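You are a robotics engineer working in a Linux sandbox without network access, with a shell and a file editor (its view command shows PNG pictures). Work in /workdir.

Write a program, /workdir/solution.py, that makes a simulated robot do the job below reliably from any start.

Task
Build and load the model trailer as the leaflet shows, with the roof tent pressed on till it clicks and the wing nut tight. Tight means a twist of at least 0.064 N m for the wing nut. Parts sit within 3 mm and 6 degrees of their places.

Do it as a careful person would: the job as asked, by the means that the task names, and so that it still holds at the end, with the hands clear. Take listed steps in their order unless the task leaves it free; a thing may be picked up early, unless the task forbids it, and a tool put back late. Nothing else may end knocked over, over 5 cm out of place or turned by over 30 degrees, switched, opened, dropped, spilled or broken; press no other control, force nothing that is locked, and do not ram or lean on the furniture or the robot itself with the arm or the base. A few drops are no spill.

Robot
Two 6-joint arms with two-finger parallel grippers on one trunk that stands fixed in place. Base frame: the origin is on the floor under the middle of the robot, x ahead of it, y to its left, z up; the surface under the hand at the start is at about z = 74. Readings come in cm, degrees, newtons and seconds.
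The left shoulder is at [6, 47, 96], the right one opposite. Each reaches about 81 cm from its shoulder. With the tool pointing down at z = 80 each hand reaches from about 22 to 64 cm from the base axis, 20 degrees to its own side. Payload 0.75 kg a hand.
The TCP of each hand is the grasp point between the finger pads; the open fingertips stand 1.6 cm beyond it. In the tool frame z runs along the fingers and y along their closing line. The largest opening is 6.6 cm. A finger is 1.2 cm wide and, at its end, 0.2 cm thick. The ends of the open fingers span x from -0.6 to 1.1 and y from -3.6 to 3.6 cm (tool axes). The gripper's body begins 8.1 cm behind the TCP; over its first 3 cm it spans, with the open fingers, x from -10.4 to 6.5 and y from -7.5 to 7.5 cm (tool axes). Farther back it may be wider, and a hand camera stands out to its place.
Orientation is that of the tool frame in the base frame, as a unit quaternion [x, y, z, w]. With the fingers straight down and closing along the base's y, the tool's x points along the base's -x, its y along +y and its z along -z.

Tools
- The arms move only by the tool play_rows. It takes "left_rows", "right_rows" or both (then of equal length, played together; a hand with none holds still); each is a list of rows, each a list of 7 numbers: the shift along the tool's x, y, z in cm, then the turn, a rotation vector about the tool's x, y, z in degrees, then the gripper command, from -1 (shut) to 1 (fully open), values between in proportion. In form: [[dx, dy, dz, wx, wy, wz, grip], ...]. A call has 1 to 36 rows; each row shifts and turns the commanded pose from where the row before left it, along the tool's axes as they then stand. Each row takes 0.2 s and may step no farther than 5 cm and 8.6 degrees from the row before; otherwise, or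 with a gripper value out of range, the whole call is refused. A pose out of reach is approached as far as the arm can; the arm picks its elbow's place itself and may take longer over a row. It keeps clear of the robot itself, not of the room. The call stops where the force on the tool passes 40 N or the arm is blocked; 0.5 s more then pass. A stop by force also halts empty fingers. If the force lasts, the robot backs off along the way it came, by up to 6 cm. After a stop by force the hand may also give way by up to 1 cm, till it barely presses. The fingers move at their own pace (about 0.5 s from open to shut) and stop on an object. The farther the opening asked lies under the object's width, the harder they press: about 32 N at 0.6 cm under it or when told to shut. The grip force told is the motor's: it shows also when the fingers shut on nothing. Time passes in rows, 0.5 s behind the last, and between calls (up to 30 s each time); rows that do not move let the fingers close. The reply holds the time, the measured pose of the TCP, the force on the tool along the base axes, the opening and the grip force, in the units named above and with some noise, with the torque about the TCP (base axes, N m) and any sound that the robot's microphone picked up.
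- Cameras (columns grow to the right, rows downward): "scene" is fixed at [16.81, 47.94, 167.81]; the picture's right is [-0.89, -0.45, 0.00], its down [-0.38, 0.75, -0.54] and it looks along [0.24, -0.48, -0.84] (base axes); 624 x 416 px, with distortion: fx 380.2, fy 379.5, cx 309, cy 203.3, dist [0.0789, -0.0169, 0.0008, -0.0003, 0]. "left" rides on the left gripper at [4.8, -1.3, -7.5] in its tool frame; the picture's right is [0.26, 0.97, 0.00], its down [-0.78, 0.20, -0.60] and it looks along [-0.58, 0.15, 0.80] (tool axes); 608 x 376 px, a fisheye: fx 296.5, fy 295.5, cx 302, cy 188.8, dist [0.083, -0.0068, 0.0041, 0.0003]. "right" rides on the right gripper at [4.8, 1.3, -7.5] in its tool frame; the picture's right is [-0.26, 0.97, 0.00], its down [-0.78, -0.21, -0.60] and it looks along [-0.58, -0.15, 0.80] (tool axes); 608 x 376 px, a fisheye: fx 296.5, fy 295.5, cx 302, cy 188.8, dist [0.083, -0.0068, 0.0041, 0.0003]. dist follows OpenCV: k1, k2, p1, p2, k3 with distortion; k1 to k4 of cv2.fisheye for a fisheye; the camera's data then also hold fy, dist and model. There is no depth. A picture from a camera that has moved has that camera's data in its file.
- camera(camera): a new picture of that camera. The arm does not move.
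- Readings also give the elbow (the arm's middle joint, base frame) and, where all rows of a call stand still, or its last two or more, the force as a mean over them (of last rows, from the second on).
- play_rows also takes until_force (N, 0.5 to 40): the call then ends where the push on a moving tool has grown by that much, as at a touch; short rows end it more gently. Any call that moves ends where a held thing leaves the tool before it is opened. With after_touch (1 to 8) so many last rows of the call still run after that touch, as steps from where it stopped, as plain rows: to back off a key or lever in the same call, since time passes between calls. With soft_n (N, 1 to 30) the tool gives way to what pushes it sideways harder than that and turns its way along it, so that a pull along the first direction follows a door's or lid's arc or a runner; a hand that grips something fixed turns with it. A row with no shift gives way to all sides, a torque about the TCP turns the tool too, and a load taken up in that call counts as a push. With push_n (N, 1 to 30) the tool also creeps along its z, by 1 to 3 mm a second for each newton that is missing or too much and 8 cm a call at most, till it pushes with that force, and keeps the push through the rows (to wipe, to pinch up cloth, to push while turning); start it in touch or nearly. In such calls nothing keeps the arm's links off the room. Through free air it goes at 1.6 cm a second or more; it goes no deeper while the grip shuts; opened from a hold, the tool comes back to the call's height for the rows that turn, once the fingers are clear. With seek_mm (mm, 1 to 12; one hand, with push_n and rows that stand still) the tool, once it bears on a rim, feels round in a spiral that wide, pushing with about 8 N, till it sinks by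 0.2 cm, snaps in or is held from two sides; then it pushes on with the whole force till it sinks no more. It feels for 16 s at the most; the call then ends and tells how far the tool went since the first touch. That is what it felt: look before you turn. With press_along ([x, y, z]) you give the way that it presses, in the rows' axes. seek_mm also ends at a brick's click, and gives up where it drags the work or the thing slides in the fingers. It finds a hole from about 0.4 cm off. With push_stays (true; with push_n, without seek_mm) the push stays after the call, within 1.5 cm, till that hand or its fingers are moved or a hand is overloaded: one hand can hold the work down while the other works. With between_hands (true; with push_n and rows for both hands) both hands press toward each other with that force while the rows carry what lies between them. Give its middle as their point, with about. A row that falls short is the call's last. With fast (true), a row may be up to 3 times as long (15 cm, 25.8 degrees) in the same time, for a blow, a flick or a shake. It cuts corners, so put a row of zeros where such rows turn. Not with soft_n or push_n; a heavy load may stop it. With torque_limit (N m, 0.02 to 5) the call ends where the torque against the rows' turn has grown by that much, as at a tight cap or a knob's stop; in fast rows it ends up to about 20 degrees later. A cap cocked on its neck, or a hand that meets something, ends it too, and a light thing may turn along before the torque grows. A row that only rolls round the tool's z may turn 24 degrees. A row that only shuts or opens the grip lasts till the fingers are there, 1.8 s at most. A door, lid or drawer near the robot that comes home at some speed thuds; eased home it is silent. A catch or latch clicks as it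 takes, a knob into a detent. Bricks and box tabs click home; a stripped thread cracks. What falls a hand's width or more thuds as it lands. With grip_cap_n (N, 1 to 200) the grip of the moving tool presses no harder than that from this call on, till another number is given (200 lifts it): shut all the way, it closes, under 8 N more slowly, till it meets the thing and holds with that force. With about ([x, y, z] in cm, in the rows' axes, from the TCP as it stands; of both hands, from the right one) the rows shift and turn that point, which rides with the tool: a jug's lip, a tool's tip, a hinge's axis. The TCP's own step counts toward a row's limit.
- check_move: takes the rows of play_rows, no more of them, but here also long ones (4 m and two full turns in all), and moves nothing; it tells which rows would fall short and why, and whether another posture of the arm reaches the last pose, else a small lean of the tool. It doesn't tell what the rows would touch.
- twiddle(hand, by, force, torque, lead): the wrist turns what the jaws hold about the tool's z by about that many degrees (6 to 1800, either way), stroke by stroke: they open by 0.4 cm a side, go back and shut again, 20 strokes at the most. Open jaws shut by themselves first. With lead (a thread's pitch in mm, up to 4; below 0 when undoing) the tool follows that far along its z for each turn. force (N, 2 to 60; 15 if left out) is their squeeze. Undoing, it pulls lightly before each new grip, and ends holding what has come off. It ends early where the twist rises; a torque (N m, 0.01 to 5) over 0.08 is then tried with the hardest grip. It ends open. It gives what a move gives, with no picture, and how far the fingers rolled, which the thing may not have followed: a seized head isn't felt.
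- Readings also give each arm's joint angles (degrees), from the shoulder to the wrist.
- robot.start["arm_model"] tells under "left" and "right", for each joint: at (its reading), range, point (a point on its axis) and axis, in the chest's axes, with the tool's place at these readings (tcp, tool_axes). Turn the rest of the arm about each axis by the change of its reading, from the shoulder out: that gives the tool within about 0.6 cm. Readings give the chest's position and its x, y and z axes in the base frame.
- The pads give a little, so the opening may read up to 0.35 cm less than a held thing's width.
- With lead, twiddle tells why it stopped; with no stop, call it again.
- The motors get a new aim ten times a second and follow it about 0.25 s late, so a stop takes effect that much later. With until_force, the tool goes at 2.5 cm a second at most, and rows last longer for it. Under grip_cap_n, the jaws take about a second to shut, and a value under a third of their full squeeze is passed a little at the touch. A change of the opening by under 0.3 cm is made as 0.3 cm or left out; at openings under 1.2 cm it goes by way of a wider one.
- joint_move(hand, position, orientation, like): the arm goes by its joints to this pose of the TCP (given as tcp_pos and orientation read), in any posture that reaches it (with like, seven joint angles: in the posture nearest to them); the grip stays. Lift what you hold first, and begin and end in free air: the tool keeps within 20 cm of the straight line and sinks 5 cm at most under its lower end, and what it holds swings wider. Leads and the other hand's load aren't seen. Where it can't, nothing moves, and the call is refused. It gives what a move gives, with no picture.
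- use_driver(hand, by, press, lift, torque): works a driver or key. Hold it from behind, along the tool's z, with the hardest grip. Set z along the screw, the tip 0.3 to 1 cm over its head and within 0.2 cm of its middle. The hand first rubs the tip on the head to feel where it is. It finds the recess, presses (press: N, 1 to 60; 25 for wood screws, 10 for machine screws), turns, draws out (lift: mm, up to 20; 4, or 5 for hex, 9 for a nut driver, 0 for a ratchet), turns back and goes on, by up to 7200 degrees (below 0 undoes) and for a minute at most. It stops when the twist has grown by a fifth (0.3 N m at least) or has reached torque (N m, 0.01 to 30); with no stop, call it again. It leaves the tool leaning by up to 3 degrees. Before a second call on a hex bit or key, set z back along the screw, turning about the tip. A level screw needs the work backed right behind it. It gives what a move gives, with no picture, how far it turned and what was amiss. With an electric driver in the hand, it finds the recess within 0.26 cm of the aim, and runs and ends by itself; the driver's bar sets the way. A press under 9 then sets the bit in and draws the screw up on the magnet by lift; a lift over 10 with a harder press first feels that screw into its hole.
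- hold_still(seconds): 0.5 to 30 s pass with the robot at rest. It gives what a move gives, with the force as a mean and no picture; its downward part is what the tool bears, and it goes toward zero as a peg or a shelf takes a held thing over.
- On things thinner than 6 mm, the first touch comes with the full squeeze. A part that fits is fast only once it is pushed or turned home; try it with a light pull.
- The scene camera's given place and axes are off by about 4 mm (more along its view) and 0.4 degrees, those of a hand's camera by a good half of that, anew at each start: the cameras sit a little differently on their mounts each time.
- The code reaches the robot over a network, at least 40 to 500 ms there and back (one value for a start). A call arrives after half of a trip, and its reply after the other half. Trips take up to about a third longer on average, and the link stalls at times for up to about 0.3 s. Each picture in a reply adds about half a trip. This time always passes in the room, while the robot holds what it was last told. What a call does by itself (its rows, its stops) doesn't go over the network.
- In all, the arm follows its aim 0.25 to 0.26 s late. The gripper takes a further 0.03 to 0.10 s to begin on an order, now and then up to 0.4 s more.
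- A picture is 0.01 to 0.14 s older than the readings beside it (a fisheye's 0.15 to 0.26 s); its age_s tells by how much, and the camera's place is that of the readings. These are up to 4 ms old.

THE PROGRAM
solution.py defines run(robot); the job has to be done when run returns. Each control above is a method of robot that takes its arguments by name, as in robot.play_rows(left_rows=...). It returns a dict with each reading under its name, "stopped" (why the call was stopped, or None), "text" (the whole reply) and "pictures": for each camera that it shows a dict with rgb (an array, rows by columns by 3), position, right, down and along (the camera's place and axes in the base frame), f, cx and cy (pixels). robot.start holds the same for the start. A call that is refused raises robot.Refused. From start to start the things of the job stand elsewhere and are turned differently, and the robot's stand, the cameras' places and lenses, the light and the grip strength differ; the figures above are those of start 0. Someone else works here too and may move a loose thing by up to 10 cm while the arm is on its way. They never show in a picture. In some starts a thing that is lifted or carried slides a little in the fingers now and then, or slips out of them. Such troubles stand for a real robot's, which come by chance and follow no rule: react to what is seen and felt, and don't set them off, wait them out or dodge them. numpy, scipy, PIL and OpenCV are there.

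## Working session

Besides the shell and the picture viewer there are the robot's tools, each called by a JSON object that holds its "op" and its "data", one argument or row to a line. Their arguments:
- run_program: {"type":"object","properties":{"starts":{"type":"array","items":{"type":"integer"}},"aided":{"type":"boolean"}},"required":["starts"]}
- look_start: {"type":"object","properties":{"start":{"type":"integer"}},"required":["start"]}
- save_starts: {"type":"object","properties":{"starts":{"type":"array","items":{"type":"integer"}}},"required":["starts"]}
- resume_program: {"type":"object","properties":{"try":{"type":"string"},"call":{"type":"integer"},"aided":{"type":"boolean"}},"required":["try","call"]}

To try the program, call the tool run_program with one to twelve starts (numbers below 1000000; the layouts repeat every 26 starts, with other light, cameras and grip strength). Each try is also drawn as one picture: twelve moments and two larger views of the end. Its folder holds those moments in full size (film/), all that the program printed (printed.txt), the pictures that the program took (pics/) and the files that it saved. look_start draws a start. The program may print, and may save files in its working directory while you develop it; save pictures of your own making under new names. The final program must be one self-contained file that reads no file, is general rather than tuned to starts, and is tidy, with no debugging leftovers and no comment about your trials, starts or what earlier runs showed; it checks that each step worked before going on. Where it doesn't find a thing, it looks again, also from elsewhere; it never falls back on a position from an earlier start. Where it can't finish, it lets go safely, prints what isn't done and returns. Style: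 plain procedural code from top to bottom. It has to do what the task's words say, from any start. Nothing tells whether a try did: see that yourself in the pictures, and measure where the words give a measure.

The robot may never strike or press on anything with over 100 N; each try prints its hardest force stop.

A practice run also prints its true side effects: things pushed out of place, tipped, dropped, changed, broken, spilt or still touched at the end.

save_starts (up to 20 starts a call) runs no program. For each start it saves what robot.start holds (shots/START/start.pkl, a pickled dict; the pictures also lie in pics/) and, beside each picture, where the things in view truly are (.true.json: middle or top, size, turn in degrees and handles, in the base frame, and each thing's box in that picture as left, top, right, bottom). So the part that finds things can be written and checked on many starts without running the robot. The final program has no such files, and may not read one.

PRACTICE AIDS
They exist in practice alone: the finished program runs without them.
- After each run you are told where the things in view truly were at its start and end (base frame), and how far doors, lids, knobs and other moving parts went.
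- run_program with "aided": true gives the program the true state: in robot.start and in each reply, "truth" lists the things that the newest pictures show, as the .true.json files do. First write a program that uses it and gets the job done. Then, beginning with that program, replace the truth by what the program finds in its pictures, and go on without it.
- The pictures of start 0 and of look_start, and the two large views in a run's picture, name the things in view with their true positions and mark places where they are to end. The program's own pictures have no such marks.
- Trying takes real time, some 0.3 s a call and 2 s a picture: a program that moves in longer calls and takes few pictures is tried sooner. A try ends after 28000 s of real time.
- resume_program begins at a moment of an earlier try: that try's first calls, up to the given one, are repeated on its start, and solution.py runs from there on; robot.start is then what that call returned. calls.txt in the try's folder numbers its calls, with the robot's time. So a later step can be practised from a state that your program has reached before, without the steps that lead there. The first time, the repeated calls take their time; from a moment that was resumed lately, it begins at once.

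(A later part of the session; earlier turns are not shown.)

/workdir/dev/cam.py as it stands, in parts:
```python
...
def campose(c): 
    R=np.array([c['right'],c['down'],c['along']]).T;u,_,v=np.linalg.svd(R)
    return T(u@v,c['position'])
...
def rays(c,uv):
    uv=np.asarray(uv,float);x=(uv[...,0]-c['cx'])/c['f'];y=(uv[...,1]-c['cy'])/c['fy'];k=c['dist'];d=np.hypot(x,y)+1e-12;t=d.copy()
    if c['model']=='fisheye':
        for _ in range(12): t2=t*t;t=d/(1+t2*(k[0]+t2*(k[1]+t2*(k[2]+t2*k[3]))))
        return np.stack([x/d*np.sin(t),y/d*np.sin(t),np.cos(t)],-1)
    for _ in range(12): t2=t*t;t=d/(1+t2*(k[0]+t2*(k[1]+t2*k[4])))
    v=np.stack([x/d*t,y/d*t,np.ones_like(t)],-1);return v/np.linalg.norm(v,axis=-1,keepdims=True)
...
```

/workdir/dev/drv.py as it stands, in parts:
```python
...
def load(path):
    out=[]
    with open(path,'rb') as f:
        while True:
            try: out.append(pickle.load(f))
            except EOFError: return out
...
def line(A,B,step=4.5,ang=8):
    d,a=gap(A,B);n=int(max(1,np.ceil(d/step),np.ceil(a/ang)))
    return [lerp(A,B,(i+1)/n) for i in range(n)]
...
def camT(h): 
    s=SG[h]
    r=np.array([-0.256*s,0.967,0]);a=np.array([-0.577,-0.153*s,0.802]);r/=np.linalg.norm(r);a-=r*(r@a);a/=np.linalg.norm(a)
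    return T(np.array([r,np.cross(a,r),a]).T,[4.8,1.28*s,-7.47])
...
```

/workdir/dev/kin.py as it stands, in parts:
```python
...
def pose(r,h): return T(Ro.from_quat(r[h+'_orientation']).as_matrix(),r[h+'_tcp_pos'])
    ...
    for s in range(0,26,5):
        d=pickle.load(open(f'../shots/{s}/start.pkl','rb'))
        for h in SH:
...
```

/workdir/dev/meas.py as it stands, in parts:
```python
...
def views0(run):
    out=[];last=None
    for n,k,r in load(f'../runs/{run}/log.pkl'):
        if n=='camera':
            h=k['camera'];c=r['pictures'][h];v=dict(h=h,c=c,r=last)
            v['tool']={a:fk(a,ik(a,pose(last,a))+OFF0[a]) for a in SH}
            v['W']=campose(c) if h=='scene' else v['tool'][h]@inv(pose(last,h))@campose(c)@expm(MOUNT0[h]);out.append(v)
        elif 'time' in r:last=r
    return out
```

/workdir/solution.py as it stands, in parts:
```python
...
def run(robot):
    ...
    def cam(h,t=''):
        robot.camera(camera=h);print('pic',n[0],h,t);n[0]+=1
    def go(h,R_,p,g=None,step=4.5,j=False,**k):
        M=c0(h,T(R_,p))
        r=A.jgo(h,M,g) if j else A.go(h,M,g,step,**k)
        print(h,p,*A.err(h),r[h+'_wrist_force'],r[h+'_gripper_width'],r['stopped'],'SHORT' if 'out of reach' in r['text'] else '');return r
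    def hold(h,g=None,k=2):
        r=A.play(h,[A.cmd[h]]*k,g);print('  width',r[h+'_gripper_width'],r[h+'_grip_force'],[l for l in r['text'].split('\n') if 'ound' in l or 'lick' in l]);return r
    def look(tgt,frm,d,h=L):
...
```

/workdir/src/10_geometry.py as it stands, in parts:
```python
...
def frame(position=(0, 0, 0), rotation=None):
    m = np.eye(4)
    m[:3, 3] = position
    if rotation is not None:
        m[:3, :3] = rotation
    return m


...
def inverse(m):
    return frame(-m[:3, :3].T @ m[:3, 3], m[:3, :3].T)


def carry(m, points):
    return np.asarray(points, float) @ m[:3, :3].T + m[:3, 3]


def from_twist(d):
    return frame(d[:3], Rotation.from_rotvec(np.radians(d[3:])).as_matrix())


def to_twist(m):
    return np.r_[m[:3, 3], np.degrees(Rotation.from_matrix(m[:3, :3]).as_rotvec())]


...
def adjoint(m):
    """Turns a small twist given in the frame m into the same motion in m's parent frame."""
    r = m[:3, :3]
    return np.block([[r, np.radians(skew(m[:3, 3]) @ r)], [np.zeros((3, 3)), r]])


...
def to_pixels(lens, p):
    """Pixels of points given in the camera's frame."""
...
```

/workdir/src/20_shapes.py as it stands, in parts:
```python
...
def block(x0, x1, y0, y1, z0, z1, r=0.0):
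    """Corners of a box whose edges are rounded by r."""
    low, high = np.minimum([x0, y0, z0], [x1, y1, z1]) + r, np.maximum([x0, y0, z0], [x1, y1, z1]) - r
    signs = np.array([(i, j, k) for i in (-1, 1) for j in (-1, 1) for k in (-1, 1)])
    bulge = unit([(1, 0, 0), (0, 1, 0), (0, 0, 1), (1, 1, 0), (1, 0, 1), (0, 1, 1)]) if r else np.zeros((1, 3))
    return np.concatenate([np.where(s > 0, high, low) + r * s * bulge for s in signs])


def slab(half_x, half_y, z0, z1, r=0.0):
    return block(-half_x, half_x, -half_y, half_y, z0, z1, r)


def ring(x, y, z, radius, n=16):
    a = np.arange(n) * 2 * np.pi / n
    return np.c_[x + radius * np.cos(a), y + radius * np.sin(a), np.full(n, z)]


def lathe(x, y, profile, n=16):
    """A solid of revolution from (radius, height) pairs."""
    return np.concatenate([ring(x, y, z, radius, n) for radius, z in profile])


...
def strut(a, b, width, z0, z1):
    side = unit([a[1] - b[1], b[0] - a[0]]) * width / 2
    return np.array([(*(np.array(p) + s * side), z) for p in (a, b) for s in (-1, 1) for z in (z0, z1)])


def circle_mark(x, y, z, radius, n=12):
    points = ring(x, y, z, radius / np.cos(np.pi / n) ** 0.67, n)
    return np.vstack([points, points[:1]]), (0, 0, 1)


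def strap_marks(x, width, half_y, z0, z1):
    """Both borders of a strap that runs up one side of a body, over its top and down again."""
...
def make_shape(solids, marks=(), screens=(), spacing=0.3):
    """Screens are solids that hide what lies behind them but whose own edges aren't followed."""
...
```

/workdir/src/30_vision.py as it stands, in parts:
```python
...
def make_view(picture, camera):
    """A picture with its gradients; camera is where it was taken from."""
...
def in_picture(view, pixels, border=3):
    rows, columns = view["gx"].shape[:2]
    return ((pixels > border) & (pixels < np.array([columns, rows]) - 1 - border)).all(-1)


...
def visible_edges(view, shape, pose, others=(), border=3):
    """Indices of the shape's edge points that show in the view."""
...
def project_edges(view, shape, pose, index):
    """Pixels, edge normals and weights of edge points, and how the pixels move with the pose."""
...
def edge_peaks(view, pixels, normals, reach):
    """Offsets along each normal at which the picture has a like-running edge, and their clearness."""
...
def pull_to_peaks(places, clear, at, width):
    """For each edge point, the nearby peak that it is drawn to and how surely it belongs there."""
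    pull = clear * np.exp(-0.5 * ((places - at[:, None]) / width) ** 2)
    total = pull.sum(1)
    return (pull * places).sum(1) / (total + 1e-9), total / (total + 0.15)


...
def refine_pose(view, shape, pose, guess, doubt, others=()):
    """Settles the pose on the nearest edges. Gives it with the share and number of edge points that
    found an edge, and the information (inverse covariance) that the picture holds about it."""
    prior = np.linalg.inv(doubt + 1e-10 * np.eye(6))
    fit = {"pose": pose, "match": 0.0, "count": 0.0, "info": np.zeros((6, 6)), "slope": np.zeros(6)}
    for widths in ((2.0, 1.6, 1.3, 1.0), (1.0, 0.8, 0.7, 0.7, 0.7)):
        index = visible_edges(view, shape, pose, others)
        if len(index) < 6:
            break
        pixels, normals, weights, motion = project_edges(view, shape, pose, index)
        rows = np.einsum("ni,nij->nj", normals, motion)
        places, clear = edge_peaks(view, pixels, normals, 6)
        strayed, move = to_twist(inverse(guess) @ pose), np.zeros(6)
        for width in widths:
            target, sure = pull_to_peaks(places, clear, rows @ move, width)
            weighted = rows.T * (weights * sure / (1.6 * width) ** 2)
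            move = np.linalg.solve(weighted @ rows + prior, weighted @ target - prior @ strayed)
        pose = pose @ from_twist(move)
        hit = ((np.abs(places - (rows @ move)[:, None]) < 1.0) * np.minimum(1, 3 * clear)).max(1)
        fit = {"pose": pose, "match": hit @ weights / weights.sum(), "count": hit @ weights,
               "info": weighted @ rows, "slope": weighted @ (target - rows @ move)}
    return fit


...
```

View /workdir/v/a.png

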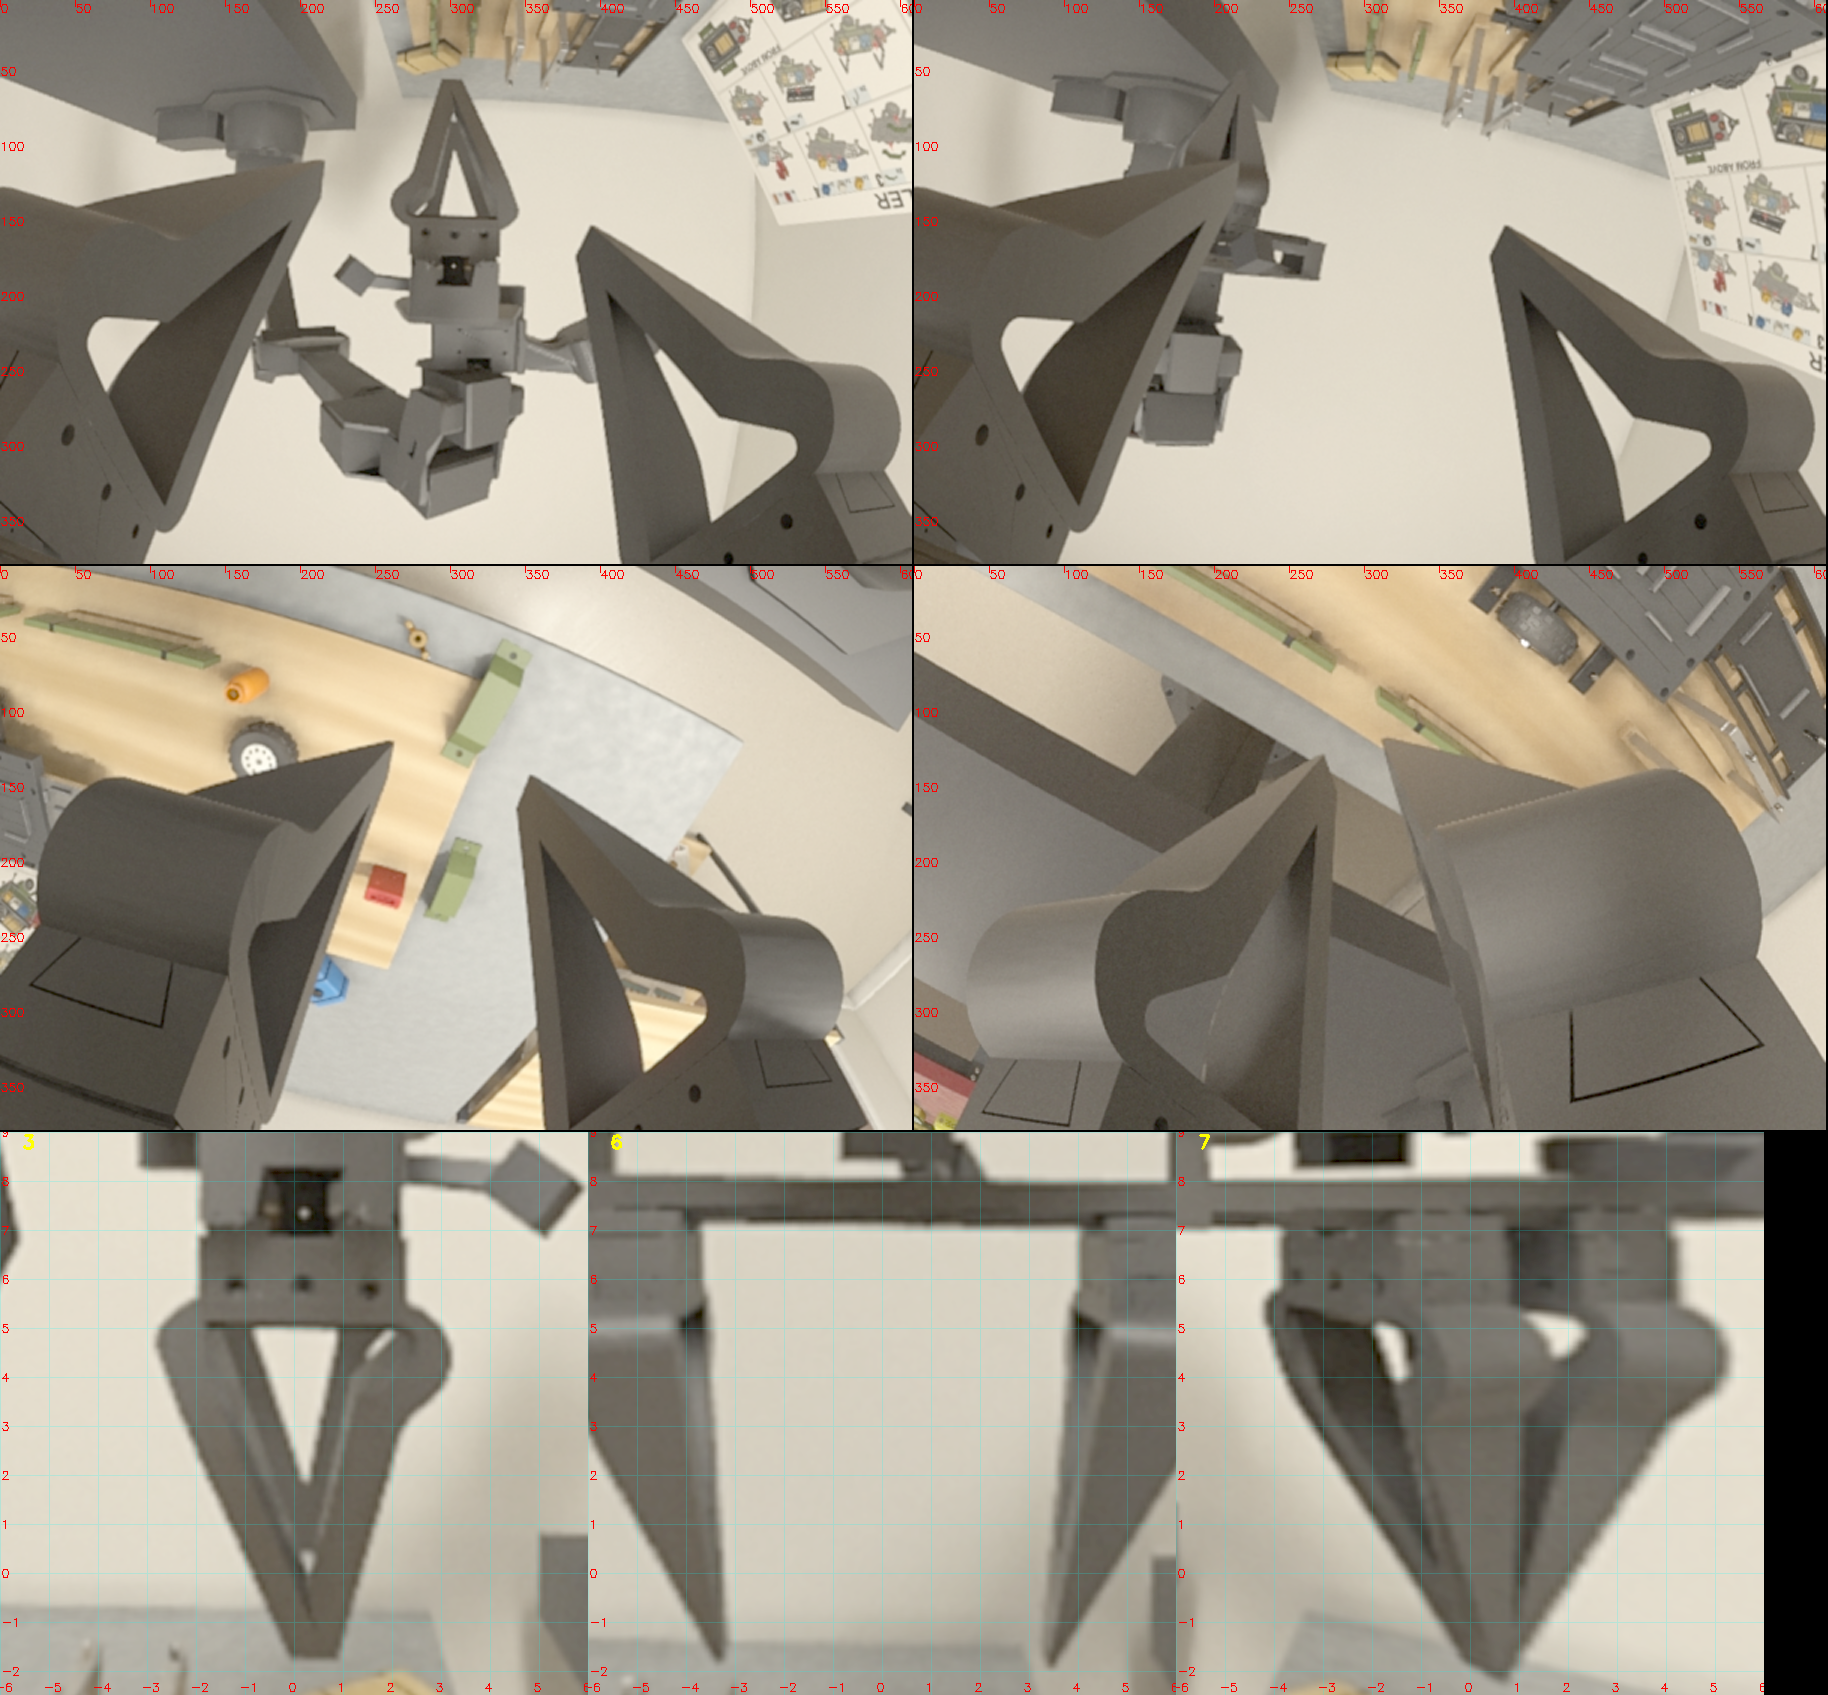

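```bash
cd /workdir; cat > src/25_models.py <<'E'
# ---------------------------------------------------------------------------------------------
# The kit and the gripper. A part's origin is the middle of the face that it stands on.
# Each model gives its solids, its painted outlines and its screens.
# ---------------------------------------------------------------------------------------------
SIDES = (-1, 1)


def pocket(x, y, z, half_x, half_y, thick, high):
    """Four low ribs round the place of a part."""
    long_x, long_y = 0.7 * half_x, 0.7 * half_y
    return ([block(x - long_x, x + long_x, y + s * half_y, y + s * (half_y + thick), z, z + high) for s in SIDES]
            + [block(x + s * half_x, x + s * (half_x + thick), y - long_y, y + long_y, z, z + high) for s in SIDES])


def trailer_model():
    """The origin is the middle of the deck's top; y points to the hitch."""
    thick, high, tray, bracket = 0.2, 0.35, -0.9, -2.2
    solids = [slab(6.1, 9.8, -1.0, 0), block(-4.4, 4.4, 9.8, 16.4, -1.2, tray), block(-0.7, 0.7, 19.9, 22.2, -2.0, -0.8, 0.1)]
    solids += pocket(0, 5.5, 0, 2.95, 2.2, thick, high) + pocket(0, -0.1, 0, 2.85, 2.1, thick, high)
    solids += pocket(0, -5.7, 0, 3.05, 1.8, thick, high)
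    marks = [circle_mark(0, 14.8, -0.5, 1.25), circle_mark(0, 14.8, -0.5, 1.5)]
    screens = [lathe(0, 18.5, [(0.35, -6.7), (0.35, 0.5)], 6), lathe(0, 21.6, [(0.4, -1), (0.4, 0.3)], 6)]
    for s in SIDES:
        solids += pocket(s * 2.75, 12.35, tray, 0.92, 1.85, thick, high)
        solids.append(strut((s * 3.2, 16.5), (s * 0.4, 20.0), 0.7, -2.0, -1.3))
        for y in (3.3, -5.3):
            solids += [block(s * 6.0, s * 9.2, y - 0.6, y + 0.6, -2.5, bracket), peg(s * 7.8, y, bracket, 1.1, 0.25)]
        marks += [circle_mark(s * x, t * y, 0, 0.35) for t in SIDES for x, y in ((5.55, 9.3), (3.0, 9.3), (5.55, 5.4))]
        screens.append(lathe(0, 0, [(2.85, -1.1), (2.85, 1.1)], 12)[:, ::-1] + (s * 7.7, -1, -3.9))
    return solids, marks, screens


def board_model():
    """The board with the holders of the panels, the hoops and the rack. The origin is the middle of its top."""
    solids = [slab(16.5, 41.2, -0.9, 0)]
    for x, y, half in ((-12.2, -9.9, 6.4), (-12.2, 11.1, 6.4), (-12.7, -27.4, 4.0), (-7.7, -27.4, 4.0),
                       (-2.7, -25.4, 6.5), (2.1, -25.4, 6.5)):
        solids.append(block(x - 0.8, x + 0.8, y - half, y + half, 0, 1.2))
    solids += [block(6.3, 15.3, y - 0.5, y + 0.5, 0, 1.0) for y in (-34.4, -23.4)]
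    return solids, [], []


def tank_model():
    half_y, top = 2.1, 3.5
    solids = [slab(2.8, half_y, 0, top, 0.4), lathe(0, 0, [(0.65, top), (0.65, 3.9)])]
    return solids, [mark for s in SIDES for mark in strap_marks(s * 1.6, 0.3, half_y + 0.03, 0.3, top + 0.03)], []


def cooler_model():
    solids = [slab(2.6, 1.9, 0, 2.8, 0.15), slab(2.7, 2.0, 2.8, 3.4, 0.12)]
    solids += [block(s * 2.6, s * 2.75, -0.8, 0.8, 2.0, 2.3) for s in SIDES]
    solids += [block(-0.3, 0.3, s * 1.9, s * 2.05, 2.5, 3.1) for s in SIDES]
    return solids, [], []


def chest_model():
    half_x, half_y = 2.9, 1.6
    solids = [slab(half_x, half_y, 0, 2.8, 0.12), slab(1.1, 0.15, 2.8, 3.1)]
    solids += [block(t * 1.35, t * 1.9, s * half_y, s * 1.7, 1.6, 2.4) for s in SIDES for t in SIDES]
    return solids, [], []


def can_model():
    return [slab(1.7, 0.8, 0, 3.9, 0.15), slab(1.05, 0.18, 4.15, 4.5)], [], []


def bottle_model():
    radius, collar, top = 1.1, 0.65, 4.4
    body = lathe(0, 0, [(0.95, 0), (radius, 0.2), (radius, 2.9), (0.95, 3.3), (0.6, 3.6)], 24)
    return [body, lathe(0, 0, [(collar, 3.6), (collar, top)])], [circle_mark(0, 0, top, 0.48)], []


def mudguard_model():
    half_y, thick, foot, crown, top = 1.3, 0.18, 3.55, 2.4, 2.2
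    solids, marks = [slab(crown, half_y, top - thick, top)], []
    for s in SIDES:
        solids.append(block(s * foot, s * 5.1, -half_y, half_y, 0, thick))
        slope = ((foot, thick), (foot, 0), (foot - thick, 0), (crown, top), (crown - thick, top - thick))
        solids.append(np.array([(s * x, t * half_y, z) for x, z in slope for t in SIDES]))
        marks.append(circle_mark(s * 4.3, 0, thick, 0.33))
    return solids, marks, []


def panel_model(half_x, peg_x):
    half_y, top = 0.25, 2.8
    solids = [slab(half_x, half_y, 0, top)] + [peg(s * peg_x, 0, 0, -1.1, 0.275) for s in SIDES]
    return solids, [mark for s in SIDES for mark in strap_marks(s * peg_x, 0.55, half_y + 0.02, 0, top + 0.02)], []


def side_model():
    return panel_model(8.8, 5.4)


def end_model():
    return panel_model(5.0, 3.0)


def hoop_model():
    leg, half, under, top = 5.55, 0.45, 6.4, 7.3
    solids = [slab(6.03, half, under, top)]
    for s in SIDES:
        solids += [block(s * (leg - half), s * (leg + half), -half, half, 0, under),
                   peg(s * leg, 0, 0, -1.1, 0.275), peg(s * 3.5, 0, top, 1.0, 0.27)]
    return solids, [], []


def rack_model():
    """The stud stands at -y, the tent's pocket at +y."""
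    top, inner, end, bar = 0.4, 4.8, 10.05, 8.7
    solids = [slab(3.05, bar, 0, top), lathe(0, -5.3, [(0.24, top), (0.24, 3.5)], 10)]
    solids += pocket(0, 3.75, top, 2.7, 4.5, 0.3, 0.5)
    marks = []
    for s in SIDES:
        solids += [block(-inner, inner, s * bar, s * end, 0, top), block(s * inner, s * 5.3, -end, end, 0, 1.8)]
        solids += [block(s * 3.05, s * inner, t * 4.3, t * 4.8, 0, top) for t in SIDES]
        marks += [circle_mark(s * 3.5, t * 9.3, top, 0.33) for t in SIDES]
    return solids, marks, []


def tent_model():
    half_y, top = 2.5, 2.5
    solids = [slab(4.35, 2.6, 0, 0.4), slab(4.2, half_y, 0.4, top, 0.5)]
    return solids, [mark for s in SIDES for mark in strap_marks(s * 2.35, 0.22, half_y + 0.02, 0.6, top + 0.02)], []


def wheel_model():
    radius, side, top = 2.8, 2.4, 2.3
    tyre = lathe(0, 0, [(side, 0), (radius, 0.35), (radius, top - 0.35), (side, top)], 32)
    marks = [circle_mark(0, 0, top, 1.5, 24), circle_mark(0, 0, top, 0.3)]
    return [tyre], marks + [(points * (1, 1, 0), (0, 0, -1)) for points, _ in marks], []


def nut_model():
    radius, top, tip, half = 0.65, 0.9, 1.5, 0.17
    wing = ((0.6, 0.15), (tip, 0.7), (tip, 1.65), (1.1, 1.65), (0.6, top))
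    solids = [lathe(0, 0, [(radius, 0), (radius, top)])]
    solids += [np.array([(s * x, t * half, z) for x, z in wing for t in SIDES]) for s in SIDES]
    return solids, [circle_mark(0, 0, top, 0.25)], []


def finger_model(side):
    """A finger in the tool's frame, the gripper shut."""
    def pad(x, z, depth=0.0):
        return x, side * (0.0 + 0.068 * (1.55 - z) + depth), z

    wedge = np.array([pad(0.85, 1.55), pad(-0.05, 1.55), pad(2.1, -3.1), pad(-2.7, -4.7),
                      pad(0.8, 1.55, 0.1), pad(0.0, 1.55, 0.1), pad(2.1, -3.1, 2.3), pad(-2.4, -4.2, 2.5)])
    slot = np.array([pad(1.3, -3.6), pad(0.3, -0.35), pad(-1.9, -5.0)])
    bulge = [(x, side * y, z) for x, z, _ in ring(1.9, -4.4, 0, 1.1, 10) for y in (0.4, 3.05)]
    return [wedge], [(slot, (0, -side, 0))], [np.array(bulge), block(-2.6, 2.2, side * 0.45, side * 3.05, -7.2, -4.3)]
E
cat > dev/lib.py <<'E'
"""all source sections in one namespace, with the file names kept for tracebacks"""
import glob as _g, os as _o
for _f in sorted(_g.glob('/workdir/src/*.py')):
    if _o.path.basename(_f) < _o.environ.get('UPTO','99'): exec(compile(open(_f).read(),_f,'exec'))
np.set_printoptions(suppress=True,linewidth=200,precision=2)
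def draw(view,items,scale=2,g=.6,others=()):
    im=np.ascontiguousarray((255*(view['lens']['rgb']/255.)**g).astype(np.uint8)[:,:,::-1])
    im=cv2.resize(im,None,fx=scale,fy=scale,interpolation=cv2.INTER_CUBIC)
    for shape,pose,*rest in items:
        idx=visible_edges(view,shape,pose,others)
        if not len(idx): continue
        px,n,w,m=project_edges(view,shape,pose,idx);pl,cl=edge_peaks(view,px,n,6)
        hit=((np.abs(pl)<1)*np.minimum(1,3*cl)).max(1)
        for p,nn,h in zip(px,n,hit):
            t=np.array([nn[1],-nn[0]])*1.2;a=((p+.5)*scale-.5-t)*16;b=((p+.5)*scale-.5+t)*16
            cv2.line(im,tuple(a.astype(int)),tuple(b.astype(int)),rest[0] if rest else (0,255,0) if h>.5 else (255,0,255),1,cv2.LINE_AA,4)
    return im
def crop(im,view,shape,pose,n=380,scale=2,pad=12):
    px=to_pixels(view['lens'],carry(inverse(view['camera'])@pose,shape['points']))
    px=px[in_picture(view,px,0)]
    if not len(px): return np.zeros((n,n,3),np.uint8)
    c=(px.min(0)+px.max(0))/2;h=(px.max(0)-px.min(0)).max()/2+pad;s=n/2/h/scale
    return cv2.warpAffine(im,np.array([[s,0,n/2-c[0]*scale*s],[0,s,n/2-c[1]*scale*s]]),(n,n),flags=cv2.INTER_AREA if s<1 else cv2.INTER_LINEAR)
def label(im,t):
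    cv2.putText(im,str(t),(4,16),0,.5,(0,0,0),3);cv2.putText(im,str(t),(4,16),0,.5,(0,255,255),1);return im
def tile(ims,cols,out='/workdir/v/a.png'):
    h=max(i.shape[0] for i in ims);w=max(i.shape[1] for i in ims)
    ims=[np.pad(i,((0,h-i.shape[0]+2),(0,w-i.shape[1]+2),(0,0))) for i in ims]
    while len(ims)%cols:ims.append(ims[0]*0)
    cv2.imwrite(out,np.vstack([np.hstack(ims[i:i+cols]) for i in range(0,len(ims),cols)]))
E
cat > dev/tune.py <<'E'
"""bundle adjustment of model literals, camera poses and instance poses on picture edges"""
import ast,re,sys,scipy.sparse as sp,scipy.sparse.linalg as spl
import lib;from lib import *
SRC='/workdir/src/25_models.py'
class Models:
    def __init__(s,free,fixed=()):
        s.text=open(SRC).read();tree=ast.parse(s.text);s.lits=[];key={}
        class Sub(ast.NodeTransformer):
            def visit_Constant(_,n):
                if isinstance(n.value,float) and (fn.name,n.value) not in fixed:
                    s.lits.append((fn.name,n.lineno,n.col_offset,n.end_col_offset,n.value))
                    return ast.parse('PP[%d]'%(len(s.lits)-1),mode='eval').body
                return n
            def visit_arguments(_,n): return n
        for fn in tree.body:
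            if isinstance(fn,ast.FunctionDef) and fn.name in free: Sub().visit(fn)
        s.p0=np.array([l[4] for l in s.lits]);s.p=s.p0.copy();s.ns=dict(vars(lib));s.ns['PP']=s.p
        exec(compile(ast.fix_missing_locations(tree),SRC,'exec'),s.ns)
    def raw(s,kind):
        name,*a=kind if isinstance(kind,tuple) else (kind,)
        return s.ns[name+'_model'](*a)
    def corners(s,kind):
        so,m,_=s.raw(kind);return np.concatenate([*so,*(p for p,_ in m)])
    def shape(s,kind):
        sh=make_shape(*s.raw(kind));c=s.corners(kind);ids=[];D=[];name=kind[0] if isinstance(kind,tuple) else kind
        for i,l in enumerate(s.lits):
            if l[0]==name+'_model' or l[0]=='panel_model' and name in('side','end'):
                s.p[i]+=1e-4;d=(s.corners(kind)-c)/1e-4;s.p[i]-=1e-4
                if np.abs(d).max()>1e-6: ids.append(i);D.append(d[sh['ends'][:,0]]*(1-sh['share'])+d[sh['ends'][:,1]]*sh['share'])
        sh['ids']=np.array(ids,int);sh['D']=np.stack(D,-1) if D else np.zeros((len(sh['points']),3,0));return sh
    def text_new(s,sig=None,tol=9):
        L=s.text.split('\n')
        for i in sorted(range(len(s.lits)),key=lambda i:(-s.lits[i][1],-s.lits[i][2])):
            f,ln,a,b,v=s.lits[i]
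            if sig is None or sig[i]<tol:
                t=repr(round(float(s.p[i]),3 if 0<abs(v)<.1 and f=='finger_model' else 2));L[ln-1]=L[ln-1][:a]+t+L[ln-1][b:]
        return '\n'.join(L).replace('--','')
def adjust(M,cams,insts,obs,widths=(2.5,2,1.5,1.2,1,.8,.8),psig=.15,log=True):
    """cams/insts: id->dict(pose,prior,sig6). obs: (view,cam id,camera offset,inst id,offset,kind,others fn)"""
    ci={k:6*i for i,k in enumerate(cams)};ii={k:6*(len(cams)+i) for i,k in enumerate(insts)};p0=6*(len(cams)+len(insts));N=p0+len(M.p)
    for width in widths:
        S={k:M.shape(k) for k in {o[5] for o in obs}};H=np.zeros((N,N));g=np.zeros(N);st={}
        for view,c,co,i,io,kind,others in obs:
            sh=S[kind];view['camera']=co@cams[c]['pose'];pose=insts[i]['pose']@io
            idx=visible_edges(view,sh,pose,others(view,S,i) if others else ())
            if len(idx)<6: continue
            px,n,w,mo=project_edges(view,sh,pose,idx);rows=np.einsum('ni,nij->nj',n,mo)
            pl,cl=edge_peaks(view,px,n,8);t,sure=pull_to_peaks(pl,cl,np.zeros(len(idx)),width)
            J=np.c_[-rows@adjoint(inverse(pose)@view['camera']),rows@adjoint(inverse(io)),np.einsum('ni,nik->nk',rows[:,:3],sh['D'][idx])]
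            cols=np.r_[ci[c]+np.arange(6),ii[i]+np.arange(6),p0+sh['ids']];W=J.T*(w*sure/(1.6*width)**2)
            H[np.ix_(cols,cols)]+=W@J;g[cols]+=W@t
            hit=((np.abs(pl)<1)*np.minimum(1,3*cl)).max(1);a=st.setdefault(kind,np.zeros(4));a+=[hit@w,w.sum(),(w*sure)@t**2,w@sure]
        for D,ix in((cams,ci),(insts,ii)):
            for k,v in D.items():
                s_=slice(ix[k],ix[k]+6);P=np.diag(1/np.array(v['sig'],float)**2);H[s_,s_]+=P;g[s_]-=P@to_twist(inverse(v['prior'])@v['pose'])
        ps=np.array([.01 if l[0]=='finger_model' and 0<l[4]<.1 else psig for l in M.lits]);k=np.arange(p0,N);H[k,k]+=1/ps**2;g[k]-=(M.p-M.p0)/ps**2
        d=np.linalg.solve(H,g)*1.3
        for D,ix in((cams,ci),(insts,ii)):
            for k,v in D.items(): v['pose']=v['pose']@from_twist(d[ix[k]:ix[k]+6])
        M.p+=d[p0:]
        if log: print(width,' '.join('%s %.2f/%.2f'%(k if isinstance(k,str) else k[0],a[0]/a[1],np.sqrt(a[2]/a[3])) for k,a in st.items()),flush=True)
    return np.sqrt(np.diag(np.linalg.inv(H)))[p0:]
def report(M,sig):
    last=None
    for l,p,s in zip(M.lits,M.p,sig):
        if l[:2]!=last: print('\n',l[0][:-6],l[1],end=': ');last=l[:2]
        print('%g>%.2f(%.0f)'%(l[4],p,100*s),end=' ')
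    print()
E
cat > dev/tune_f.py <<'E'
import pickle;from tune import *;import drv,kin,cam
cams={};obs=[];insts={'tool':dict(pose=np.eye(4),prior=np.eye(4),sig=[1e-4]*6)}
def add(key,h,c,r):
    X=inverse(kin.pose(r,h))@cam.campose(c);X=drv.camT(h) if 0 else X
    cams.setdefault((key,h),dict(pose=X,prior=X,sig=[.2,.2,.3,.25,.25,.25]));v=make_view(c,X)
    for s in(-1,1): obs.append((v,(key,h),np.eye(4),'tool',frame((0,s*r[h+'_gripper_width']/2,0)),('finger',s),None))
for s in range(26):
    d=pickle.load(open(f'../shots/{s}/start.pkl','rb'))
    for h in('left','right'): add(s,h,d['pictures'][h],d)
import meas
for v in meas.views0('006_start0')[3:24]+meas.views0('007_start0')[:20]:
    if v['r'][v['h']+'_grip_force']<5: add(0,v['h'],v['c'],v['r'])
M=Models(['finger_model'])
S={s:M.shape(('finger',s)) for s in(-1,1)}
sig=adjust(M,cams,insts,obs,(5,5,4,4,3,3,2,2,1.5,1.2,1,.8,.8,.8),psig=.3);report(M,sig)
for h in('left','right'):
    E=np.array([to_twist(inverse(c['prior'])@c['pose']) for k,c in cams.items() if k[1]==h]);print(h,E[0],'\n',E.mean(0),E.std(0))
    print(np.mean([c['prior'] for k,c in cams.items() if k[1]==h],0).round(4).tolist(),np.std([c['prior'] for k,c in cams.items() if k[1]==h],0).max())
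S={s:M.shape(('finger',s)) for s in(-1,1)}
tile([draw(obs[i][0],[(S[s],obs[i+j][4]) for j,s in enumerate((-1,1))],1.5) for i in(4,22,120,126)],2)
open('models_new.py','w').write(M.text_new())
E
cd dev; time python3 tune_f.py
```

```text
5 finger 0.17/3.27 finger 0.18/3.29
5 finger 0.20/3.13 finger 0.24/2.95
4 finger 0.21/2.84 finger 0.26/2.62
4 finger 0.22/2.70 finger 0.26/2.41
3 finger 0.25/2.22 finger 0.30/1.97
3 finger 0.32/2.03 finger 0.38/1.84
2 finger 0.36/1.49 finger 0.41/1.35
2 finger 0.41/1.41 finger 0.46/1.27
1.5 finger 0.45/1.11 finger 0.49/1.00
1.2 finger 0.51/0.90 finger 0.54/0.82
1 finger 0.54/0.75 finger 0.57/0.70
0.8 finger 0.55/0.61 finger 0.59/0.58
0.8 finger 0.56/0.59 finger 0.60/0.55
0.8 finger 0.56/0.58 finger 0.60/0.55

 finger 144: 0>0.05(3) 0.068>0.08(0) 1.55>1.55(30) 
 finger 146: 0.85>0.98(1) 1.55>1.73(4) 0.05>0.06(1) 1.55>1.74(4) 2.1>2.33(1) 3.1>2.81(4) 2.7>2.10(2) 4.7>4.51(4) 
 finger 147: 0.8>0.80(30) 1.55>1.55(30) 0.1>0.10(30) 0>0.00(30) 1.55>1.55(30) 0.1>0.10(30) 2.1>1.76(2) 3.1>2.17(4) 2.3>1.40(3) 2.4>2.36(30) 4.2>4.24(30) 2.5>2.55(30) 
 finger 148: 1.3>1.09(6) 3.6>3.65(29) 0.3>0.41(1) 0.35>0.49(4) 1.9>2.41(17) 5>4.65(25) 
 finger 149: 1.9>1.90(30) 4.4>4.40(30) 1.1>1.10(30) 0.4>0.40(30) 3.05>3.05(30) 
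 finger 150: 2.6>2.60(30) 2.2>2.20(30) 0.45>0.45(30) 3.05>3.05(30) 7.2>7.20(30) 4.3>4.30(30) 
left [-0.08 -0.14 -0.7  -0.18  0.18 -0.18] 
 [-0.03 -0.04 -0.18  0.03  0.21 -0.32] [0.14 0.13 0.28 0.09 0.12 0.17]
[[0.2562, -0.7761, -0.5763, 4.7675], [0.9666, 0.2052, 0.1533, -1.2683], [-0.0008, -0.5963, 0.8028, -7.4032], [0.0, 0.0, 0.0, 1.0]] 0.04465983114626944
right [-0.    0.09  0.12  0.35  0.29  0.37] 
 [ 0.03 -0.05 -0.05  0.06 -0.07  0.41] [0.15 0.12 0.23 0.12 0.15 0.16]
[[-0.2567, -0.7758, -0.5764, 4.7776], [0.9665, -0.206, -0.1531, 1.2595], [-0.0, -0.5964, 0.8027, -7.4772], [0.0, 0.0, 0.0, 1.0]] 0.03449573315011012
real	0m12.140s
user	0m8.603s
sys	0m3.684s
```

View /workdir/v/a.png

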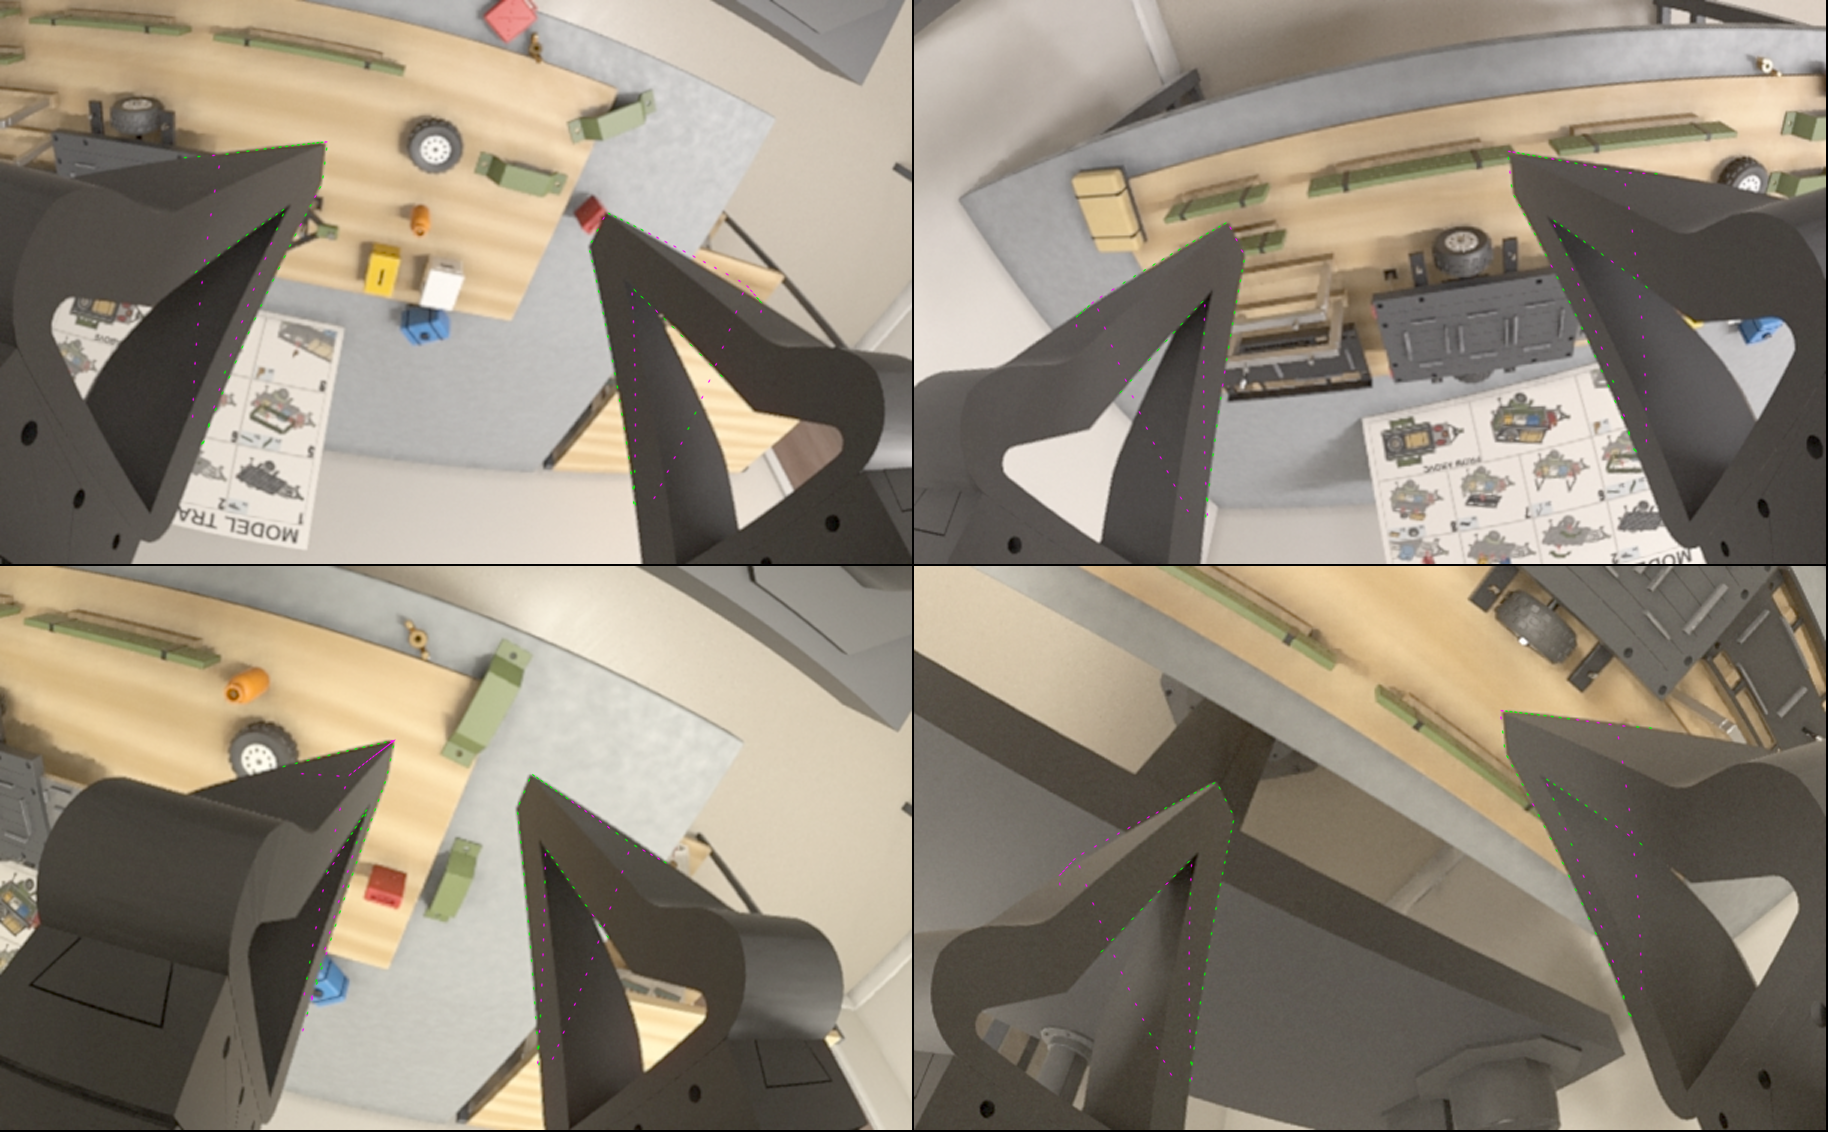

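```bash
cd /workdir/dev; python3 - <<'E'
from meas import *
U=views0('006_start0')
off={3:(0,0),13:(0,566),10:(914,566)}
def tri2(obs):
    A=np.zeros((3,3));b=np.zeros(3);L=[]
    for i,s,x,y in obs:
        v=U[i];C=inv(v['tool'][v['h']])@v['W'];u=(np.array([x,y])-off[i]+.5)/1.5-.5
        d=C[:3,:3]@rays(v['c'],u)*[1,s,1];o=C[:3,3]*[1,s,1]-[0,v['r'][v['h']+'_gripper_width']/2,0]
        M=np.eye(3)-np.outer(d,d);A+=M;b+=M@o;L.append((M,o))
    p=np.linalg.solve(A,b);return p,np.array([np.linalg.norm(M@(p-o)) for M,o in L])
for n,o in dict(tipP=[(3,-1,324,160),(3,1,592,226),(13,-1,392,742),(13,1,530,775),(10,-1,1325,755),(10,1,1386,739)],
 tipM=[(3,-1,321,196),(3,1,577,257),(13,-1,386,778),(13,1,517,808),(10,-1,1337,790)],
 apex=[(3,-1,291,222),(3,1,608,291),(13,1,541,840),(10,-1,1317,826),(13,-1,365,808)],
 base=[(3,-1,165,504),(13,-1,270,1097)],
 kinkH=[(3,-1,166,321),(3,1,721,417),(13,-1,297,918),(13,1,641,967),(10,-1,1229,975)],
 kinkP=[(3,-1,180,240),(3,1,733,357),(13,1,655,907),(10,-1,1198,890),(13,-1,310,835)],
 s1=[(3,-1,67,435),(3,1,786,521),(13,1,694,1093),(13,-1,226,1047),(10,-1,1160,1125)],
 s2=[(3,-1,106,492),(3,1,728,557),(13,-1,241,1095)],
 r1=[(3,1,847,513),(13,1,767,1087),(10,-1,1069,1125),(13,-1,163,1026),(10,1,1572,1100)],
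 r2=[(3,1,894,507),(13,1,831,1081),(10,-1,983,1112),(13,-1,31,985),(10,1,1762,1045)],
 r3=[(3,1,835,474),(13,1,755,1040),(10,-1,1080,1062),(13,-1,171,964),(10,1,1572,1012)],
 r4=[(3,1,876,473),(13,1,809,1040),(10,-1,1017,1061),(13,-1,80,938),(10,1,1700,979)],
 b1=[(3,1,884,470),(13,1,820,1038),(10,-1,1000,1058),(13,-1,42,928),(10,1,1757,958)]).items(): print(n,*tri2(o))
E
```

```text
tipP [0.87 0.01 1.54] [0.12 0.07 0.09 0.06 0.05 0.1 ]
tipM [ 0.14 -0.11  1.16] [0.11 0.04 0.06 0.07 0.03]
apex [ 0.37  0.11 -0.5 ] [0.09 0.08 0.03 0.04 0.12]
base [-1.35  0.54 -5.55] [0. 0.]
kinkH [ 1.32  0.42 -4.52] [0.03 0.06 0.04 0.07 0.1 ]
kinkP [ 2.    0.49 -3.94] [0.08 0.09 0.05 0.14 0.05]
s1 [ 1.41  0.61 -6.22] [0.02 0.02 0.06 0.02 0.1 ]
s2 [ 0.26  0.61 -6.18] [0.01 0.   0.01]
r1 [ 1.95  1.05 -6.48] [0.04 0.07 0.1  0.13 0.13]
r2 [ 1.98  2.21 -6.5 ] [0.04 0.1  0.09 0.15 0.16]
r3 [ 1.94  1.22 -5.92] [0.05 0.08 0.09 0.12 0.12]
r4 [ 2.05  2.03 -5.99] [0.06 0.08 0.06 0.14 0.15]
b1 [ 1.92  2.56 -5.89] [0.09 0.11 0.06 0.15 0.17]
```

```bash
cd /workdir; python3 - <<'E'
s=open('src/25_models.py').read();s=s[:s.index('def finger_model')]
s+='''def finger_model(side):
    """The lines of a finger that the hand's camera sees; in the tool's frame, the gripper shut."""
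    def pad(x, z):
        return x, side * (0.11 - 0.075 * z), z

    face = np.array([pad(1.87, -3.3), pad(0.87, 1.54), pad(0.0, 1.5), pad(-1.7, -4.6)])
    slot = np.array([pad(1.3, -4.4), pad(0.37, -0.5), pad(-1.3, -5.3)])
    screws = [np.array([pad(x, z) for x, z, _ in circle_mark(at, -6.2, 0, 0.13, 8)[0]]) for at in (1.4, 0.26)]
    back = np.array([(0.87, side * 0.1, 1.5), (1.5, side * 1.4, -1.5)])
    return [], [(line, (0, -side, 0)) for line in (face, slot, *screws)] + [(back, (1, 0, 0))], []
'''
open('src/25_models.py','w').write(s)
E
cd dev; sed -i 's/(5,5,4,4,3,3,2,2,1.5,1.2,1,.8,.8,.8)/(6,6,5,5,5,5,4,4,4,4,3,3,3,3,2,2,2,1.5,1.5,1.2,1.2,1,1,.8,.8,.8,.8)/' tune_f.py; sed -i 's/edge_peaks(view,px,n,8)/edge_peaks(view,px,n,max(6,int(2.5*width)))/' tune.py; time python3 tune_f.py | tail -16
```

```text
0.8 finger 0.90/0.35 finger 0.90/0.37
0.8 finger 0.90/0.34 finger 0.90/0.36
0.8 finger 0.90/0.34 finger 0.91/0.36
0.8 finger 0.90/0.34 finger 0.90/0.36

 finger 144: 0.11>0.17(1) 0.075>0.10(0) 
 finger 146: 1.87>1.86(6) 3.3>3.30(29) 0.87>0.92(3) 1.54>1.66(4) 0>-0.09(3) 1.5>1.67(4) 1.7>2.28(11) 4.6>4.39(28) 
 finger 147: 1.3>1.12(6) 4.4>4.43(29) 0.37>0.27(3) 0.5>0.12(4) 1.3>1.57(11) 5.3>5.20(28) 
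 finger 148: 6.2>6.17(4) 0.13>0.10(0) 1.4>1.26(3) 0.26>0.06(3) 
 finger 149: 0.87>0.90(6) 0.1>0.26(12) 1.5>1.58(27) 1.5>1.51(6) 1.4>1.54(12) 1.5>1.44(27) 
left [-0.07 -0.08 -0.66 -0.14  0.09  0.07] 
 [-0.02  0.01 -0.14  0.01  0.06 -0.04] [0.15 0.12 0.31 0.12 0.16 0.14]
[[0.2562, -0.7761, -0.5763, 4.7675], [0.9666, 0.2052, 0.1533, -1.2683], [-0.0008, -0.5963, 0.8028, -7.4032], [0.0, 0.0, 0.0, 1.0]] 0.04465983114626944
right [ 0.02  0.07  0.23  0.14  0.24 -0.01] 
 [ 0.01 -0.03  0.06  0.03  0.16  0.01] [0.14 0.15 0.25 0.15 0.12 0.15]
[[-0.2567, -0.7758, -0.5764, 4.7776], [0.9665, -0.206, -0.1531, 1.2595], [-0.0, -0.5964, 0.8027, -7.4772], [0.0, 0.0, 0.0, 1.0]] 0.03449573315011012
real	0m15.610s
user	0m12.935s
sys	0m2.924s
```

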